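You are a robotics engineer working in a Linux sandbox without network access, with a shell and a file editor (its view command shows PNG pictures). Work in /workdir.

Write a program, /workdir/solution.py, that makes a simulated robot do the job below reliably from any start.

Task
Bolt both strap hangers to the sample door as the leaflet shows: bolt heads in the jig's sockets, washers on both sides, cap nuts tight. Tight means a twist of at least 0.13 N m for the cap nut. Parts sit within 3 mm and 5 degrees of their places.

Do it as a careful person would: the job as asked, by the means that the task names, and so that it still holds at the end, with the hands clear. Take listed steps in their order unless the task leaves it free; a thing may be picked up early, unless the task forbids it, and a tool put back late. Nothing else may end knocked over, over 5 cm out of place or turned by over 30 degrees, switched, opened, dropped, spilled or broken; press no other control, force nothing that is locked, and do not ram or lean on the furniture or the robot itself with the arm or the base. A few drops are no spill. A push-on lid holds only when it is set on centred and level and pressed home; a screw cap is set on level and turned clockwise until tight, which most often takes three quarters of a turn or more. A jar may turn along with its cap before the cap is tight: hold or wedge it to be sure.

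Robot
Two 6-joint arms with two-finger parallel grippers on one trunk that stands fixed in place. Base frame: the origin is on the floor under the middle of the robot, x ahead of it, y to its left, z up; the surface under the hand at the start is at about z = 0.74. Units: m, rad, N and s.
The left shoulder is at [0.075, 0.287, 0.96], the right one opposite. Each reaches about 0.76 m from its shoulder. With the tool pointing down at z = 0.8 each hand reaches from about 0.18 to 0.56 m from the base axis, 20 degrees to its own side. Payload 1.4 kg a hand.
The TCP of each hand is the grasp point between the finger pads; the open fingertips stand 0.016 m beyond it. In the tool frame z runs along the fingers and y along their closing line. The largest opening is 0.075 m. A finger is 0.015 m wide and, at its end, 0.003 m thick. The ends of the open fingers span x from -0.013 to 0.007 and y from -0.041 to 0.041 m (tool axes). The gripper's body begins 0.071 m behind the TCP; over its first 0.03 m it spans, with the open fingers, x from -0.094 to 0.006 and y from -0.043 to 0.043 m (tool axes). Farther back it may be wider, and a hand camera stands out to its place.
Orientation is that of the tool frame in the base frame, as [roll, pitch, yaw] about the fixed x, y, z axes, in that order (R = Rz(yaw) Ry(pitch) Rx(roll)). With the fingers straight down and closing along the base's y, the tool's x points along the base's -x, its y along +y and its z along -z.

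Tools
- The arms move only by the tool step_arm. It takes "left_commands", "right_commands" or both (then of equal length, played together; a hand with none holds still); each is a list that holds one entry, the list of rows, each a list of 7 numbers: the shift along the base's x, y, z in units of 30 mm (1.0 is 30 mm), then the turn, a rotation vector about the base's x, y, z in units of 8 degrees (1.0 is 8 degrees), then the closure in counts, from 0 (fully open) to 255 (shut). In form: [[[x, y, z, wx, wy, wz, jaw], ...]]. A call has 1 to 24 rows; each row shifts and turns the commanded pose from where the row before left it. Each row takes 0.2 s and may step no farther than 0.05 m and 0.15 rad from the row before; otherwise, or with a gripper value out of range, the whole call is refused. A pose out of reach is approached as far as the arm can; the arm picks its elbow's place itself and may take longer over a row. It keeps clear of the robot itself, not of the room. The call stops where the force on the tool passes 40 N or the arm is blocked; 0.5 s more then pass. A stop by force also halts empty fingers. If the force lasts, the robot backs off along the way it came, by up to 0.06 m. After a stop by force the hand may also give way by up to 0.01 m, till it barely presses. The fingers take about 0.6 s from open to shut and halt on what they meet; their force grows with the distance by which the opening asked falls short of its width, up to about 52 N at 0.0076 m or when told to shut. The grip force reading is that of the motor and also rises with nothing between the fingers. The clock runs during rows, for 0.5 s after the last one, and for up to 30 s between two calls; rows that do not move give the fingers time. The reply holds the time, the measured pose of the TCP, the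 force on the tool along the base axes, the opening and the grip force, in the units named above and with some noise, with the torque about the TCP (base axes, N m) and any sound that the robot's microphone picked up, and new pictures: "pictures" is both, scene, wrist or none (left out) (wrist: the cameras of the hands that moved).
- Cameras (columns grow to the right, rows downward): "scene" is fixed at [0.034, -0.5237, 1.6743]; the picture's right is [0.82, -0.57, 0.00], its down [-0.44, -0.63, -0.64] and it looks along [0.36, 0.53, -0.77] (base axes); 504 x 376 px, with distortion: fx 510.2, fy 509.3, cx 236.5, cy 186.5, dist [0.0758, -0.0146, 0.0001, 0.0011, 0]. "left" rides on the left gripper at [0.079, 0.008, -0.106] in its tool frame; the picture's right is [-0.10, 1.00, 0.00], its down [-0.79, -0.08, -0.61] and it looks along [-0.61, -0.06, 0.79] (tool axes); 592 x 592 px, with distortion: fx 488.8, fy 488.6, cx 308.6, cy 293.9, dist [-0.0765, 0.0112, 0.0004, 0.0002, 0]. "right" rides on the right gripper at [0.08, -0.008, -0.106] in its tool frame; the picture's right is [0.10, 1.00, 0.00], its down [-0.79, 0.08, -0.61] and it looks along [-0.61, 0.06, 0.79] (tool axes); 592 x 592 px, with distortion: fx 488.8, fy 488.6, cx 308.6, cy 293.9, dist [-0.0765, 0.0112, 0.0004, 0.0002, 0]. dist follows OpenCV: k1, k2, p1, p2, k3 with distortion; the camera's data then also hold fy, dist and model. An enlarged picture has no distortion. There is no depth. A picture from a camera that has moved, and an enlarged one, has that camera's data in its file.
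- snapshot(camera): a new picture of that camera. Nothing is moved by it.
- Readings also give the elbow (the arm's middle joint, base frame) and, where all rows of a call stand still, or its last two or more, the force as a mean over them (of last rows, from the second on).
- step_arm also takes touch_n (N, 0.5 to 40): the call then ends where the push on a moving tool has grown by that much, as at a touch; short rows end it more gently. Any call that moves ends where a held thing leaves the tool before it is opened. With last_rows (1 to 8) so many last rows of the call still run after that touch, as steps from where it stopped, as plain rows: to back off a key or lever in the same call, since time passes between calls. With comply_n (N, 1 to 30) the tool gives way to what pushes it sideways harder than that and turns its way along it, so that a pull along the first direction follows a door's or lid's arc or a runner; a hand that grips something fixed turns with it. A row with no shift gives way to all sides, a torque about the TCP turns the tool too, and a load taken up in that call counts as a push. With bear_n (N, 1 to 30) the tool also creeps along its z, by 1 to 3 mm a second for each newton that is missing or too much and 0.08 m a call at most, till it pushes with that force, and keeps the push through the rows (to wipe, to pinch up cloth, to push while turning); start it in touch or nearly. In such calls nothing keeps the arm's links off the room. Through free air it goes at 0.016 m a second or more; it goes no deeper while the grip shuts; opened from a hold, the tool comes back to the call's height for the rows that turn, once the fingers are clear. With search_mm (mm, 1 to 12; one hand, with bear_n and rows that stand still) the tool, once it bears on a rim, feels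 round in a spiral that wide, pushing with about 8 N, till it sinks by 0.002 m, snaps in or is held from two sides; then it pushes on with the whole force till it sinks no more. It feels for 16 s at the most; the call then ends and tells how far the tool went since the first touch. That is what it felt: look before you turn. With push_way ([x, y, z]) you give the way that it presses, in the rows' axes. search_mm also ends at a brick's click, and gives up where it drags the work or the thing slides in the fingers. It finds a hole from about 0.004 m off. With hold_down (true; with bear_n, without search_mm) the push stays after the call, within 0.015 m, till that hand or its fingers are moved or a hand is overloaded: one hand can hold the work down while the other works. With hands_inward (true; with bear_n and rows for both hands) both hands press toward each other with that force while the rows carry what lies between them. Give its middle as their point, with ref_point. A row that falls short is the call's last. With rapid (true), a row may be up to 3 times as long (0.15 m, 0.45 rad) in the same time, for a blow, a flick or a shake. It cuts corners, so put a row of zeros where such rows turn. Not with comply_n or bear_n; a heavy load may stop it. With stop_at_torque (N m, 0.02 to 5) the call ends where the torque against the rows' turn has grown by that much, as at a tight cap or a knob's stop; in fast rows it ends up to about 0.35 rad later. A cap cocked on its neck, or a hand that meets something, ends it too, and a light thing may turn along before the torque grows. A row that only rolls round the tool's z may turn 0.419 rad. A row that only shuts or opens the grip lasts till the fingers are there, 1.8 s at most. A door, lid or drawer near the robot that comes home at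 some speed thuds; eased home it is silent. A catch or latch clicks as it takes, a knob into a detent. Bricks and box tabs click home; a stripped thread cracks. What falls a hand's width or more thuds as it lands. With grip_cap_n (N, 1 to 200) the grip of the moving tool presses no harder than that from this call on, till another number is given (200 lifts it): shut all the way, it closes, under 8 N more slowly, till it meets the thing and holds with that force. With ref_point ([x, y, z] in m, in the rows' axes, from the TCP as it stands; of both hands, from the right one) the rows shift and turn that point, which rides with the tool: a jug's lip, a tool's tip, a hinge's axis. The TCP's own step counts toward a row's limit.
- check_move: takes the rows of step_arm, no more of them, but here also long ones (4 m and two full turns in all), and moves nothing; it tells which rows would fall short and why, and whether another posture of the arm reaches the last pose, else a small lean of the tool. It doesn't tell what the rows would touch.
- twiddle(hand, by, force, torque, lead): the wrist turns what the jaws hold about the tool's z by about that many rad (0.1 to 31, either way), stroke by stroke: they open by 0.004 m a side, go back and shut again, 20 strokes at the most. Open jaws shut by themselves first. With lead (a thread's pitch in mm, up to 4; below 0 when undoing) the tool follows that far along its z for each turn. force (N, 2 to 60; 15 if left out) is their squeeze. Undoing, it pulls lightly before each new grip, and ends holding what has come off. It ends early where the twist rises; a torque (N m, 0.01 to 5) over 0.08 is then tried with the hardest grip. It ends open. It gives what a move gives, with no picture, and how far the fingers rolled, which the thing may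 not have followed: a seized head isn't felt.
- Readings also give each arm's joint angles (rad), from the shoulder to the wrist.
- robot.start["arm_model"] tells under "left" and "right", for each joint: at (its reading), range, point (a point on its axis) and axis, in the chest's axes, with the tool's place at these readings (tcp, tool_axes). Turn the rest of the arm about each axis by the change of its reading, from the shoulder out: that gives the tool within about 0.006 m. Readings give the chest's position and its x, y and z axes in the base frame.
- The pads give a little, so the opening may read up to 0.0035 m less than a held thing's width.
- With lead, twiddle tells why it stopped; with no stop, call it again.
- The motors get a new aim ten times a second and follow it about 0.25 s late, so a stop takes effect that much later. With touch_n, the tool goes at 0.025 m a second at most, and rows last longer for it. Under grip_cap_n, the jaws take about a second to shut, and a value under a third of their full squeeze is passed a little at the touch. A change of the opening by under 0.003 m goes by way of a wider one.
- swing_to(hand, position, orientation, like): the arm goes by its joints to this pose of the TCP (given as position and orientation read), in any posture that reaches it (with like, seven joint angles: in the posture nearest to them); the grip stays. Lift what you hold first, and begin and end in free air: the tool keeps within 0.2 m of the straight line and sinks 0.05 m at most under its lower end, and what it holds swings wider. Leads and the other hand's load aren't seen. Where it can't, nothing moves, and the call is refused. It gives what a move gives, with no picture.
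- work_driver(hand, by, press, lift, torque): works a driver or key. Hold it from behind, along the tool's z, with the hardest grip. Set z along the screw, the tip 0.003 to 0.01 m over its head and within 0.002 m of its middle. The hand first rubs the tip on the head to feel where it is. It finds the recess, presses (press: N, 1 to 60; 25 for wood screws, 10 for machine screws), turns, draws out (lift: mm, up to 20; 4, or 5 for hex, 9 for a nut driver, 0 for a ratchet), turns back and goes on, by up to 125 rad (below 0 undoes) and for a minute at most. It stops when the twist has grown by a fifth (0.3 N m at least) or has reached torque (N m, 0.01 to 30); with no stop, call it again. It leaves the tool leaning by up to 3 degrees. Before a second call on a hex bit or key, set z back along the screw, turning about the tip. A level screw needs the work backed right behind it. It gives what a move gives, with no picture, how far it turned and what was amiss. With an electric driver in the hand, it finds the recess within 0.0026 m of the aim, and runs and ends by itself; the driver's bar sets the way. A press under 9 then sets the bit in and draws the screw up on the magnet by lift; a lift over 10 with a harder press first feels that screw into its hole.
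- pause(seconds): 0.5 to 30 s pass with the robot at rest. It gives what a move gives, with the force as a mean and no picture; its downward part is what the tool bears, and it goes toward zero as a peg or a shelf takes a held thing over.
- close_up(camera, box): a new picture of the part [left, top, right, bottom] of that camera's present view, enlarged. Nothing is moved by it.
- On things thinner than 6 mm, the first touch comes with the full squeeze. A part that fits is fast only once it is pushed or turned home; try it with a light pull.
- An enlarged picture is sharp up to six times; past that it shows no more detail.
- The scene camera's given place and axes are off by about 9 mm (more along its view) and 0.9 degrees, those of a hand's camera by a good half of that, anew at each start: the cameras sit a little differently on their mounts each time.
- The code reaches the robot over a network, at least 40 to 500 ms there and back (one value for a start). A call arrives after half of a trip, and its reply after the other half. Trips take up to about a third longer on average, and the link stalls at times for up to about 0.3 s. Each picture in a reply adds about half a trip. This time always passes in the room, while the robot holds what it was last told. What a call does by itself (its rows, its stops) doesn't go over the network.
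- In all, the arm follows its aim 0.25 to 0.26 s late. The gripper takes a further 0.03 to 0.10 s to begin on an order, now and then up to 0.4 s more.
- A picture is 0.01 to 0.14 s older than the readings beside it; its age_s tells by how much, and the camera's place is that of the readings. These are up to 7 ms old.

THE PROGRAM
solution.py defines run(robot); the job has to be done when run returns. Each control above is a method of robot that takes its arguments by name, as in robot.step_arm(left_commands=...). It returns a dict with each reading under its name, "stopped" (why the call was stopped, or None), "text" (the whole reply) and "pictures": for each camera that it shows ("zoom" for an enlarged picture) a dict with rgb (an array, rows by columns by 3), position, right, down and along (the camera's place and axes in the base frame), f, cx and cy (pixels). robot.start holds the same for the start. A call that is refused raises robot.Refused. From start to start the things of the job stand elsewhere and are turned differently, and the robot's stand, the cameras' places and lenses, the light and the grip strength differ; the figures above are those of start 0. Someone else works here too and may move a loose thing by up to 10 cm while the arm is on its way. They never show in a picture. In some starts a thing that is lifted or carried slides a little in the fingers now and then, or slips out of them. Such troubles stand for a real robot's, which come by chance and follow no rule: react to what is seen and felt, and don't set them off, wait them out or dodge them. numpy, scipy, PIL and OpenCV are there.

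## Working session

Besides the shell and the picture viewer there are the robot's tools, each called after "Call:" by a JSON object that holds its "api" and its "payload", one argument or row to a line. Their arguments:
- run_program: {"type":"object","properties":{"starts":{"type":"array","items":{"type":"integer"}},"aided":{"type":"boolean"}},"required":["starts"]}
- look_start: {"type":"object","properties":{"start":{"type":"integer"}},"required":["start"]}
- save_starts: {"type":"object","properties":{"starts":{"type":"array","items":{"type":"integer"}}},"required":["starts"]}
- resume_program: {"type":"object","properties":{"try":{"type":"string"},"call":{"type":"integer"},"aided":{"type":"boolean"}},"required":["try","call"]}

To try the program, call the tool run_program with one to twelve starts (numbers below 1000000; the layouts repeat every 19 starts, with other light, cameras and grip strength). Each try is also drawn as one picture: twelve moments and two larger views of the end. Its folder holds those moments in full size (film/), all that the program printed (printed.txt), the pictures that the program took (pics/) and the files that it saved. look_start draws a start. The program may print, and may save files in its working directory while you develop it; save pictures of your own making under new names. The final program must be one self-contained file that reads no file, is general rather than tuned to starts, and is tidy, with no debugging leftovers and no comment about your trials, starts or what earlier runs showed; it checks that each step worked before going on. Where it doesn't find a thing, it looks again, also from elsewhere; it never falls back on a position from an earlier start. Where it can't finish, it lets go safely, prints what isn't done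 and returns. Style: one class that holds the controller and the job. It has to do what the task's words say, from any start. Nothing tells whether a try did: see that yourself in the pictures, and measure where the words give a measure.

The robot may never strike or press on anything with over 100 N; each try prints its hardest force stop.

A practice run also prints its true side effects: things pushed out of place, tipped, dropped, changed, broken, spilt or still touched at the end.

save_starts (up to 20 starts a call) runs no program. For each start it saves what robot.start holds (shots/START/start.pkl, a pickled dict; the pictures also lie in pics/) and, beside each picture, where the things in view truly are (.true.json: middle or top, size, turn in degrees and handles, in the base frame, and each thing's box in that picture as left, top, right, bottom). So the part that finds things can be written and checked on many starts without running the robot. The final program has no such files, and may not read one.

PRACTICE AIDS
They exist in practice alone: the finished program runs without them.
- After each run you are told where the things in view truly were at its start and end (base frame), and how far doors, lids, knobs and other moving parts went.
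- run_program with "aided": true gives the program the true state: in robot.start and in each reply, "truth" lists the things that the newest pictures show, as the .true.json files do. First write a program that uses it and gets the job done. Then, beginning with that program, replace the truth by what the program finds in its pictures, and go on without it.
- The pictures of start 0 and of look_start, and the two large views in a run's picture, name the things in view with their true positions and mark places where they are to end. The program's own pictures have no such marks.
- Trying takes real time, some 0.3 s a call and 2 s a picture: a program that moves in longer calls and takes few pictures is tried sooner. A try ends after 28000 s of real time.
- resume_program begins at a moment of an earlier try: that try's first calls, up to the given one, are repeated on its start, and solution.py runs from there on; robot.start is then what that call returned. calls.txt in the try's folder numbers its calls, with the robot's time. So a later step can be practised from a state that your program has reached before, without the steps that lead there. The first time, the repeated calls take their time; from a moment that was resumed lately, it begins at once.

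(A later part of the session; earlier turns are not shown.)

```bash
cd /workdir; df -h . | tail -1; for s in 38 39 40 41 42 43 49 50; do echo "=== $s"; grep -E "GAVE UP|SETBACK|FAILED|Error|LAID|CHECKPOINT" runs/017_start$s/log.txt | cut -c1-170; done
```

```text
/dev/vda        252G   18G   64G  22% /
=== 38
144 232s CHECKPOINT step0
276 429s CHECKPOINT step1
327 490s CHECKPOINT step2
350 535s LAID [ 3.01 -4.91  0.12  0.05  0.04  5.96]
435 663s SETBACK the right arm was stopped: it fell short
500 763s LAID [ 1.75 -4.85  0.11  0.04  0.01  5.71]
539 817s CHECKPOINT step3
726 1096s CHECKPOINT step4
977 1727s SETBACK a nut is not on its bolt
985 1740s GAVE UP a nut lies out of reach
1119 2069s SETBACK a nut is not on its bolt
1127 2083s GAVE UP a nut lies out of reach
1275 2432s SETBACK a nut is not on its bolt
1288 2455s SETBACK a nut is not where it was
1378 2583s SETBACK a nut can't be lined up
1378 2583s GAVE UP a nut could not be fitted
1379 2583s FAILED Traceback (most recent call last):
    raise LookupError(f"a {part.kind} could not be fitted")
LookupError: a nut could not be fitted
    raise RuntimeError(f"the {arm.name} arm was stopped: {stop}")
RuntimeError: the left arm was stopped: stopped in row 10 (left hand): the held thing left the tool; the commanded pose is now the measured one
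1379 2583s CHECKPOINT end
=== 39
161 246s CHECKPOINT step0
258 388s CHECKPOINT step1
317 455s CHECKPOINT step2
340 500s LAID [ 3.42 -4.01  0.05  0.03  0.02  5.65]
428 630s SETBACK a hanger does not go down on its bolts
477 708s LAID [ 2.66 -2.77  0.07  0.04  0.03  4.74]
519 766s CHECKPOINT step3
684 1013s CHECKPOINT step4
1050 1820s SETBACK a nut can't be lined up
1122 1916s SETBACK a nut can't be lined up
1551 2896s CHECKPOINT step5
1553 2906s CHECKPOINT end
=== 40
159 263s CHECKPOINT step0
271 438s CHECKPOINT step1
326 505s CHECKPOINT step2
349 551s LAID [ 3.84 -2.52  0.1   0.04  0.03  5.42]
452 730s LAID [ 3.37  0.47 -0.01  0.08  0.02  3.1 ]
506 806s CHECKPOINT step3
619 978s SETBACK a washer is not in the hand
705 1108s CHECKPOINT step4
985 1820s SETBACK a nut is not where it was
1265 2506s CHECKPOINT step5
1267 2517s CHECKPOINT end
=== 41
156 270s CHECKPOINT step0
270 469s CHECKPOINT step1
322 538s CHECKPOINT step2
343 584s LAID [-1.89 -1.05  0.07  0.06  0.09  5.07]
413 719s SETBACK a hanger is not where it was
441 779s LAID [ 4.49 -3.79 -0.24  0.15  0.18  6.5 ]
484 847s CHECKPOINT step3
522 906s SETBACK a washer does not show in its place
532 930s SETBACK a washer is not where it was
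545 967s SETBACK a washer is not where it was
545 967s GAVE UP a washer could not be fitted
576 1018s SETBACK a washer does not show in its place
586 1041s SETBACK a washer is not where it was
603 1090s SETBACK a washer is not where it was
603 1090s GAVE UP a washer could not be fitted
715 1281s CHECKPOINT step4
798 1390s SETBACK a nut can't be lined up
1048 2060s SETBACK a nut is not on its bolt
1139 2208s SETBACK a nut can't be lined up
1211 2321s SETBACK a nut can't be lined up
1211 2321s GAVE UP a nut could not be fitted
1214 2327s FAILED Traceback (most recent call last):
    raise LookupError(f"a {part.kind} could not be fitted")
LookupError: a nut could not be fitted
    raise RuntimeError(f"the {arm.name} arm was stopped: {stop}")
RuntimeError: the right arm was stopped: stopped in row 9 (right hand): the held thing left the tool; the commanded pose is now the measured one
1214 2327s CHECKPOINT end
=== 42
148 272s CHECKPOINT step0
272 492s CHECKPOINT step1
318 556s CHECKPOINT step2
339 604s LAID [ 3.46 -2.74  0.05  0.07  0.09  5.41]
435 768s SETBACK the left arm was stopped: stopped in row 10 (left hand): the held thing left the tool; the commanded pose is now the measured one
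464 834s LAID [ 8.34 -2.78 -0.04 -0.06  0.13  8.81]
507 905s CHECKPOINT step3
610 1078s SETBACK a washer is not where it was
707 1245s CHECKPOINT step4
827 1575s SETBACK a nut is not on its bolt
925 1740s SETBACK a nut can't be lined up
997 1855s SETBACK a nut can't be lined up
997 1855s GAVE UP a nut could not be fitted
1000 1861s FAILED Traceback (most recent call last):
    raise LookupError(f"a {part.kind} could not be fitted")
LookupError: a nut could not be fitted
    raise RuntimeError(f"the {arm.name} arm was stopped: {stop}")
RuntimeError: the right arm was stopped: stopped in row 10 (right hand): the held thing left the tool; the commanded pose is now the measured one
1000 1861s CHECKPOINT end
=== 43
166 247s CHECKPOINT step0
266 394s CHECKPOINT step1
317 450s CHECKPOINT step2
338 490s LAID [ 2.59 -3.51  0.09  0.06  0.06  5.4 ]
420 611s SETBACK a hanger does not go down on its bolts
473 691s LAID [ 2.28 -5.84  0.11  0.06  0.06  5.87]
482 706s SETBACK a hanger does not show in the hand
492 724s SETBACK a hanger does not show in the hand
499 733s SETBACK a hanger does not show in the hand
499 733s GAVE UP a hanger could not be fitted
504 748s CHECKPOINT step3
572 837s CHECKPOINT step4
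853 1518s CHECKPOINT step5
855 1528s CHECKPOINT end
=== 49
174 322s CHECKPOINT step0
294 537s CHECKPOINT step1
348 614s CHECKPOINT step2
370 664s LAID [ 4.43 -4.52  0.05  0.06  0.04  6.36]
454 836s LAID [13.92 -6.45  0.06  0.    0.01 10.7 ]
502 913s CHECKPOINT step3
580 1036s SETBACK a washer can't be lined up
586 1042s SETBACK the right arm was stopped: it fell short
590 1050s SETBACK the right arm was stopped: it fell short
590 1050s GAVE UP a washer could not be fitted
622 1113s SETBACK a washer does not show in its place
636 1147s SETBACK a washer is not where it was
649 1181s SETBACK a washer is not where it was
649 1181s GAVE UP a washer could not be fitted
757 1373s CHECKPOINT step4
1333 2951s CHECKPOINT step5
1335 2962s CHECKPOINT end
=== 50
154 283s CHECKPOINT step0
277 508s CHECKPOINT step1
331 584s CHECKPOINT step2
354 637s LAID [ 1.26 -0.84  0.12  0.04  0.07  4.46]
460 838s LAID [ 5.9  -1.84  0.12  0.08  0.1   7.71]
499 906s CHECKPOINT step3
741 1316s CHECKPOINT step4
827 1445s SETBACK a nut can't be lined up
1384 2886s CHECKPOINT step5
1386 2897s CHECKPOINT end
```

View /workdir/runs/017_start40/film.png

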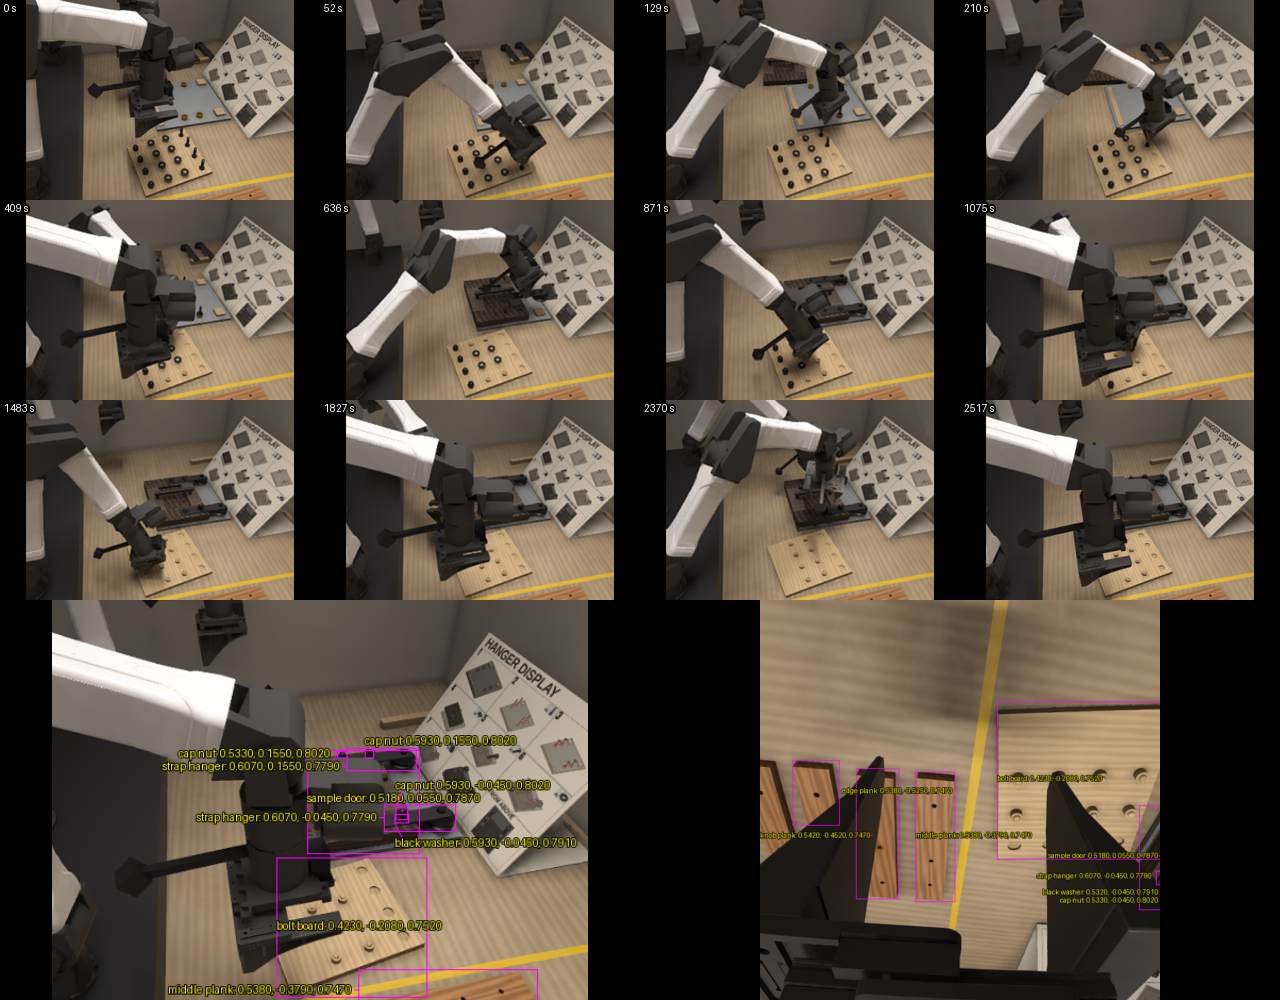

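```bash
cd /workdir && for s in 40 39 41; do echo "=== $s"; sed -n '/CHECKPOINT step4/,$p' runs/017_start$s/log.txt | grep -E "PICK|sunk|turned \[|pulled|SETBACK|RESULT|lower -" | cut -c1-150 | sed 's/np.float64//g; s/np.True_/T/g'; done
```

```text
=== 40
705 1108s PICK right nut [ 348.43 -296.3   751.81] 1 33
743 1164s sunk [ 0.79  0.38 -0.93  1.64 -0.86 -1.63]
746 1170s turned [  1.21  -0.64  -1.11   0.28   0.32 -60.05]
747 1173s  lower -6.0 got -1.4
749 1173s pulled [  0.74  -0.64  -0.94   0.47   0.43 -60.13]
846 1463s RESULT nut ((21.011863802004324), T) [0.01 0.02 1.14]
846 1463s PICK right nut [ 342.09 -248.38  751.84] 10 24
877 1514s sunk [ 0.26 -0.28 -0.85  0.95 -0.27 -3.52]
880 1520s turned [  0.5   -0.09  -1.06   0.08  -0.03 -59.73]
883 1526s  lower -6.0 got -0.7
885 1526s pulled [  0.25  -0.05  -0.75   0.11  -0.07 -59.68]
982 1809s RESULT nut ((15.696255717940662), T) [-0.07 -0.16  0.5 ]
982 1809s PICK left nut [ 326.42 -153.17  751.88] -60 30
985 1820s SETBACK a nut is not where it was
993 1836s PICK left nut [ 382.66 -164.68  751.66] -55 30
1022 1880s sunk [ 0.54  0.52 -0.83 -0.44  0.68 -0.93]
1025 1885s turned [  0.65   0.38  -1.11   0.12   0.18 -59.53]
1028 1892s  lower -6.0 got -1.2
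1030 1892s pulled [  0.58   0.5   -0.72   0.3   -0.   -59.51]
1126 2152s RESULT nut ((20.78787895653778), T) [0.   0.06 0.36]
1126 2152s PICK left nut [ 334.08 -200.78  751.84] -61 33
1154 2198s sunk [-0.34  0.16 -0.83 -0.32  0.06  1.09]
1157 2204s turned [  0.41   0.4   -1.15  -0.22   0.65 -59.25]
1160 2210s  lower -6.0 got -1.0
1162 2210s pulled [  0.28   0.6   -0.84  -0.1    0.88 -59.05]
1265 2506s RESULT nut ((3.726407042179007), T) [ 0.49  0.01 -0.  ]
=== 39
684 1013s PICK right nut [ 418.35 -281.7   751.88] 3 36
716 1059s sunk [-0.28  0.2  -0.89 -0.04 -0.68  0.33]
719 1064s turned [  0.08  -0.1   -1.07  -0.2    0.2  -59.87]
722 1070s  lower -6.0 got -0.3
724 1070s pulled [ -0.23  -0.11  -0.89  -0.22   0.52 -59.85]
827 1372s RESULT nut ((16.544541229248154), T) [0.33 0.45 0.53]
827 1372s PICK right nut [ 410.65 -233.79  751.88] 11 27
856 1415s sunk [-0.01 -0.01 -0.92 -0.26 -0.6   0.52]
859 1420s turned [ -0.15  -0.27  -1.09   0.    -0.44 -59.3 ]
862 1426s  lower -6.0 got -0.4
864 1426s pulled [ -0.12  -0.21  -0.67   0.17  -0.46 -59.14]
967 1711s RESULT nut ((8.459901051959076), T) [ 0.04 -0.04  0.79]
967 1711s PICK left nut [ 392.28 -139.43  751.85] -53 30
1050 1820s SETBACK a nut can't be lined up
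1122 1916s SETBACK a nut can't be lined up
1143 1937s sunk [ 2.26 -0.32  2.51 -0.86 -1.1  -2.  ]
1146 1941s turned [  3.8   -1.8    4.63   1.04  -1.27 -59.69]
1148 1946s  lower -6.0 got -6.3
1150 1946s pulled [  5.31  -2.3    9.41   1.76  -0.53 -59.97]
1174 1973s sunk [ 2.29 -0.42  2.08 -1.67 -0.68  2.81]
1177 1978s turned [  4.2    1.15   3.93   0.5   -0.99 -59.71]
1178 1981s  lower -6.0 got -4.8
1180 1981s pulled [  5.97   1.17   7.96   0.68  -1.79 -59.93]
1197 2001s sunk [ 2.07 -0.29  1.55  0.37 -0.07  0.05]
1200 2006s turned [  3.23  -0.71   3.03   0.94   0.03 -60.07]
1201 2008s  lower -6.0 got -5.9
1203 2008s pulled [  4.81  -1.09   8.1    1.33  -0.33 -60.22]
1216 2025s sunk [ 1.75 -0.46  1.6  -0.54  0.03  0.28]
1219 2030s turned [  3.22  -0.35   3.21   0.61  -1.25 -59.76]
1221 2034s  lower -6.0 got -9.9
1223 2034s pulled [  6.15  -0.69  11.62   1.25  -1.99 -60.1 ]
1242 2056s sunk [-0.54 -0.26  0.43 -0.31  0.6   1.03]
1245 2060s turned [ -1.08   0.25   0.59  -0.25  -0.16 -59.57]
1248 2066s  lower -6.0 got -1.0
1250 2066s pulled [ -1.44   0.57   0.52  -0.2   -0.17 -59.64]
1391 2501s RESULT nut ((17.74432948038965), False) [ 0.84 -0.09  0.5 ]
1391 2501s PICK left nut [ 399.02 -187.03  751.61] -55 36
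1421 2544s sunk [-0.24  0.42 -1.5  -0.28  0.66  2.33]
1424 2549s turned [ -0.13   0.09  -3.48  -0.28  -0.3  -60.49]
1427 2555s  lower -6.0 got -1.6
1429 2555s pulled [ -0.32   0.2   -2.68  -0.25  -0.38 -60.65]
1551 2896s RESULT nut ((14.556196103247112), T) [-0.48 -0.1   1.36]
=== 41
715 1281s PICK right nut [ 439.65 -289.62  751.66] 2 36
798 1390s SETBACK a nut can't be lined up
828 1424s sunk [-0.14  0.47 -0.63  0.79 -1.74  0.01]
831 1430s turned [  0.7    0.66  -0.83   0.15   0.08 -59.61]
834 1436s  lower -6.0 got -1.1
836 1436s pulled [  0.65   0.69  -0.68   0.14   0.2  -59.59]
932 1740s RESULT nut ((18.136795152875305), T) [0.36 0.81 0.37]
932 1740s PICK right nut [ 437.71 -241.51  751.66] 9 27
954 1781s sunk [ 0.37  0.11 -1.03  0.42 -0.57 -0.21]
957 1787s turned [  0.94   0.43  -0.99   0.09  -0.29 -59.82]
960 1794s  lower -6.0 got -1.0
962 1794s pulled [  0.79   0.44  -0.64   0.29  -0.45 -59.87]
1048 2060s SETBACK a nut is not on its bolt
1056 2075s PICK right nut [539.19 -40.61 784.68] 28 27
1139 2208s SETBACK a nut can't be lined up
1211 2321s SETBACK a nut can't be lined up
```

```bash
cd /workdir && sed -n '/CHECKPOINT step4/,$p' runs/017_start40/log.txt | grep -E "STROKE|TIGHT|NUT|RESULT" | cut -c1-230 | sed 's/np.float64//g; s/np.True_/T/g' | awk '!/STROKE/ || $4<2 || $4>35' | cut -c1-210
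```

```text
752 1178s NUT 0 ((34.260902813949606), T) [-0.06 -0.1   9.6 ]
753 1184s STROKE 0 -60.1 1.0 [-0.01, 0.0, -0.03] [-2.4, -0.7, 1.4] gap 16.5 None
755 1191s STROKE 1 -60.0 2.0 [0.0, 0.02, -0.03] [-2.0, -1.2, -0.4] gap 16.5 None
766 1225s NUT 6 ((28.706802100573395), T) [ 0.02 -0.15  7.96]
780 1272s NUT 12 ((27.919644743820648), T) [-0.03 -0.21  6.34]
794 1318s NUT 18 ((25.617949060119987), T) [-0.07 -0.24  4.79]
808 1365s NUT 24 ((26.102037285035152), False) [-0.1  -0.19  3.23]
822 1412s NUT 30 ((22.9328756244918), False) [-0.01 -0.26  1.63]
833 1449s STROKE 36 -3.3 34.1 [0.12, 0.03, -0.27] [-7.3, -3.1, 0.2] gap 16.8 stopped in row 4 (right hand): the torque grew by the amount asked; the commanded pose is now the measured one
834 1451s STROKE 37 -5.8 34.2 [-0.01, -0.05, -0.57] [-9.1, -2.0, -0.1] gap 16.8 stopped in row 4 (right hand): the torque grew by the amount asked; the commanded pose is now the measured one
835 1452s STROKE 38 -3.5 34.2 [0.17, 0.15, 0.03] [0.0, -0.6, -0.3] gap 17.1 stopped in row 5 (right hand): the torque grew by the amount asked; the commanded pose is now the measured one
838 1456s TIGHT 3 turned 0.5 lag [-1. -6.  3. 16. 21. 55.] wrench [-3.5  -0.54  0.78  0.2  -0.54 -0.65] [-0.07, 0.04, 0.37] gap 16.8 33.6 None
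839 1458s TIGHT 6 turned -2.6 lag [ 2. -3. -4. 22. 30. 57.] wrench [ 1.37  2.39  1.43 -0.58  0.72 -0.71] [0.04, -0.1, 0.35] gap 17.1 34.8 None
840 1459s TIGHT 9 turned -5.2 lag [ 5. -4. -2. 21. 35. 63.] wrench [ 0.21  2.43  1.29 -0.55  0.43 -0.84] [-0.05, 0.08, 0.4] gap 17.4 35.5 None
846 1463s RESULT nut ((21.011863802004324), T) [0.01 0.02 1.14]
888 1531s NUT 0 ((11.290026506494177), T) [ 0.   -0.12  9.49]
889 1536s STROKE 0 -61.0 1.0 [-0.08, 0.16, 0.01] [8.9, 5.6, 3.0] gap 16.5 None
891 1543s STROKE 1 -60.1 2.0 [0.02, -0.06, 0.03] [-8.5, -4.5, -0.6] gap 16.8 None
902 1576s NUT 6 ((16.009002733612263), T) [-0.1  -0.1   7.55]
916 1623s NUT 12 ((14.46376864981688), T) [-0.06 -0.06  5.9 ]
930 1670s NUT 18 ((15.698100019293904), T) [-0.09 -0.06  4.34]
944 1716s NUT 24 ((16.45098012183846), T) [-0.06 -0.08  2.82]
958 1760s NUT 30 ((16.415032396691146), T) [-0.04 -0.09  1.23]
969 1795s STROKE 36 -4.5 34.3 [0.05, -0.1, -0.08] [-3.0, -0.7, 0.4] gap 16.8 stopped in row 5 (right hand): the torque grew by the amount asked; the commanded pose is now the measured one
970 1797s STROKE 37 -1.1 34.3 [0.05, -0.09, -0.06] [-0.7, 0.1, 1.6] gap 16.8 stopped in row 4 (right hand): the torque grew by the amount asked; the commanded pose is now the measured one
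971 1798s STROKE 38 -1.2 34.4 [0.13, -0.05, -0.07] [-0.6, 0.3, 0.2] gap 16.8 stopped in row 4 (right hand): the torque grew by the amount asked; the commanded pose is now the measured one
974 1802s TIGHT 3 turned 0.4 lag [-2.  8.  5. -3.  4. 56.] wrench [-0.93  0.36 -1.59  0.18 -0.24 -0.56] [-0.11, -0.05, 0.24] gap 16.8 34.4 None
975 1803s TIGHT 6 turned -2.2 lag [-1.  8.  5. -1. 14. 64.] wrench [-1.13  0.67 -1.53  0.06 -0.29 -0.68] [-0.08, 0.07, 0.4] gap 16.8 34.3 None
976 1805s TIGHT 9 turned -4.7 lag [ 1.  8.  5. -0. 23. 76.] wrench [-1.58  1.12 -1.54 -0.06 -0.39 -0.83] [-0.1, 0.08, 0.53] gap 16.8 35.2 None
982 1809s RESULT nut ((15.696255717940662), T) [-0.07 -0.16  0.5 ]
1033 1897s NUT 0 ((29.626525039743022), T) [0.16 0.15 9.77]
1034 1902s STROKE 0 -61.4 1.0 [0.0, 0.08, 0.0] [-1.2, 0.2, 0.4] gap 16.8 None
1036 1909s STROKE 1 -60.1 2.0 [0.0, 0.0, 0.02] [-1.3, 0.0, -0.4] gap 16.5 None
1047 1939s NUT 6 ((29.645486064105306), T) [0.54 0.07 7.67]
1061 1981s NUT 12 ((28.758412948354383), T) [1.29 0.18 5.63]
1075 2022s NUT 18 ((27.43931804255442), T) [1.55 0.33 3.79]
1089 2064s NUT 24 ((26.78096119183132), False) [1.47 0.37 2.24]
1103 2106s NUT 30 ((23.77836590616775), False) [1.4  0.34 0.64]
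1114 2140s STROKE 36 -4.0 34.1 [0.14, -0.12, 0.04] [-2.5, -0.6, 0.8] gap 17.1 stopped in row 4 (left hand): the torque grew by the amount asked; the commanded pose is now the measured one
1115 2142s STROKE 37 -1.6 34.1 [0.17, -0.14, 0.04] [-0.9, 0.0, 1.3] gap 17.1 stopped in row 4 (left hand): the torque grew by the amount asked; the commanded pose is now the measured one
1116 2143s STROKE 38 -1.6 34.2 [0.2, -0.2, 0.0] [-0.1, -0.9, 0.1] gap 17.1 stopped in row 4 (left hand): the torque grew by the amount asked; the commanded pose is now the measured one
1119 2147s TIGHT 3 turned 0.9 lag [ 1. -2. -2. 19. 27. 62.] wrench [ 1.57  1.07  1.09 -0.03  0.62 -0.72] [0.04, 0.0, 0.34] gap 16.8 32.6 None
1120 2148s TIGHT 6 turned -2.0 lag [ 3. -2. -2. 19. 33. 69.] wrench [ 1.82  1.58  1.04 -0.13  0.67 -0.84] [0.04, 0.06, 0.37] gap 17.1 33.4 None
1126 2152s RESULT nut ((20.78787895653778), T) [0.   0.06 0.36]
1165 2215s NUT 0 ((24.021446235029202), T) [ 0.17 -0.17  9.54]
1166 2221s STROKE 0 -60.1 1.0 [-0.03, -0.03, 0.05] [-4.8, 1.0, 0.5] gap 16.8 None
1168 2229s STROKE 1 -60.0 2.0 [-0.02, -0.01, 0.03] [-2.2, 0.5, 0.0] gap 16.5 None
1179 2262s NUT 6 ((22.94586771197565), T) [ 0.85 -0.25  7.65]
1193 2309s NUT 12 ((21.823276791406), T) [ 1.17 -0.06  5.89]
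1207 2355s NUT 18 ((21.28078107263813), T) [1.25 0.11 4.06]
1221 2399s NUT 24 ((23.26775237700297), T) [1.14 0.05 2.43]
1235 2445s NUT 30 ((20.580551443815473), T) [0.94 0.01 0.96]
1246 2482s STROKE 36 -5.3 34.3 [0.05, -0.08, -0.1] [-0.1, 0.4, -0.1] gap 16.8 stopped in row 4 (left hand): the torque grew by the amount asked; the commanded pose is now the measured one
1247 2484s STROKE 37 -1.4 34.3 [0.07, -0.15, -0.01] [-0.9, 0.0, 0.3] gap 16.8 stopped in row 4 (left hand): the torque grew by the amount asked; the commanded pose is now the measured one
1248 2485s STROKE 38 -1.8 34.4 [0.15, -0.09, -0.1] [1.8, -0.3, 0.8] gap 17.1 stopped in row 4 (left hand): the torque grew by the amount asked; the commanded pose is now the measured one
1251 2489s TIGHT 3 turned 1.0 lag [ 3.  6. -3. 16. 23. 70.] wrench [ 3.67  0.99 -0.09  0.13  0.93 -0.81] [0.0, 0.03, 0.33] gap 16.8 56.4 None
1252 2490s TIGHT 6 turned -1.0 lag [ 4.  6. -3. 16. 36. 87.] wrench [ 3.74  1.74 -0.18 -0.02  0.93 -1.08] [-0.08, 0.02, 0.54] gap 16.8 56.1 None
1253 2492s TIGHT 9 turned -4.2 lag [ 5.  3.  2. 11. 36. 85.] wrench [ 0.96  2.94 -0.4  -0.33  0.19 -1.09] [-0.02, 0.08, 0.51] gap 16.8 56.2 None
1254 2494s TIGHT 12 turned -7.0 lag [ 6.  3.  4.  9. 39. 87.] wrench [ 0.31  3.25 -0.58 -0.42  0.   -1.13] [-0.06, 0.06, 0.53] gap 16.8 55.3 None
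1255 2495s TIGHT 15 turned -9.9 lag [ 6.  4.  1. 14. 38. 89.] wrench [ 1.72  2.95 -0.33 -0.3   0.41 -1.17] [-0.02, 0.06, 0.53] gap 16.8 56.0 None
1256 2497s TIGHT 18 turned -12.5 lag [ 8.  5. -0. 17. 44. 97.] wrench [ 2.84  3.28 -0.18 -0.33  0.72 -1.33] [0.06, 0.05, 0.65] gap 16.8 56.2 None
1257 2499s TIGHT 21 turned -15.8 lag [ 7.  3.  3. 14. 37. 93.] wrench [ 0.94  3.39 -0.33 -0.37  0.23 -1.21] [0.03, 0.17, 0.6] gap 16.8 56.1 None
1258 2501s TIGHT 24 turned -18.5 lag [10.  6. -3. 24. 45. 99.] wrench [ 4.66  3.29  0.21 -0.25  1.26 -1.47] [0.04, 0.08, 0.75] gap 17.1 56.1 None
1259 2502s TIGHT 27 turned -22.0 lag [ 8.  5.  0. 21. 36. 93.] wrench [ 2.62  3.24 -0.04 -0.27  0.72 -1.3 ] [0.02, 0.22, 0.55] gap 17.4 55.9 None
1265 2506s RESULT nut ((3.726407042179007), T) [ 0.49  0.01 -0.  ]
```

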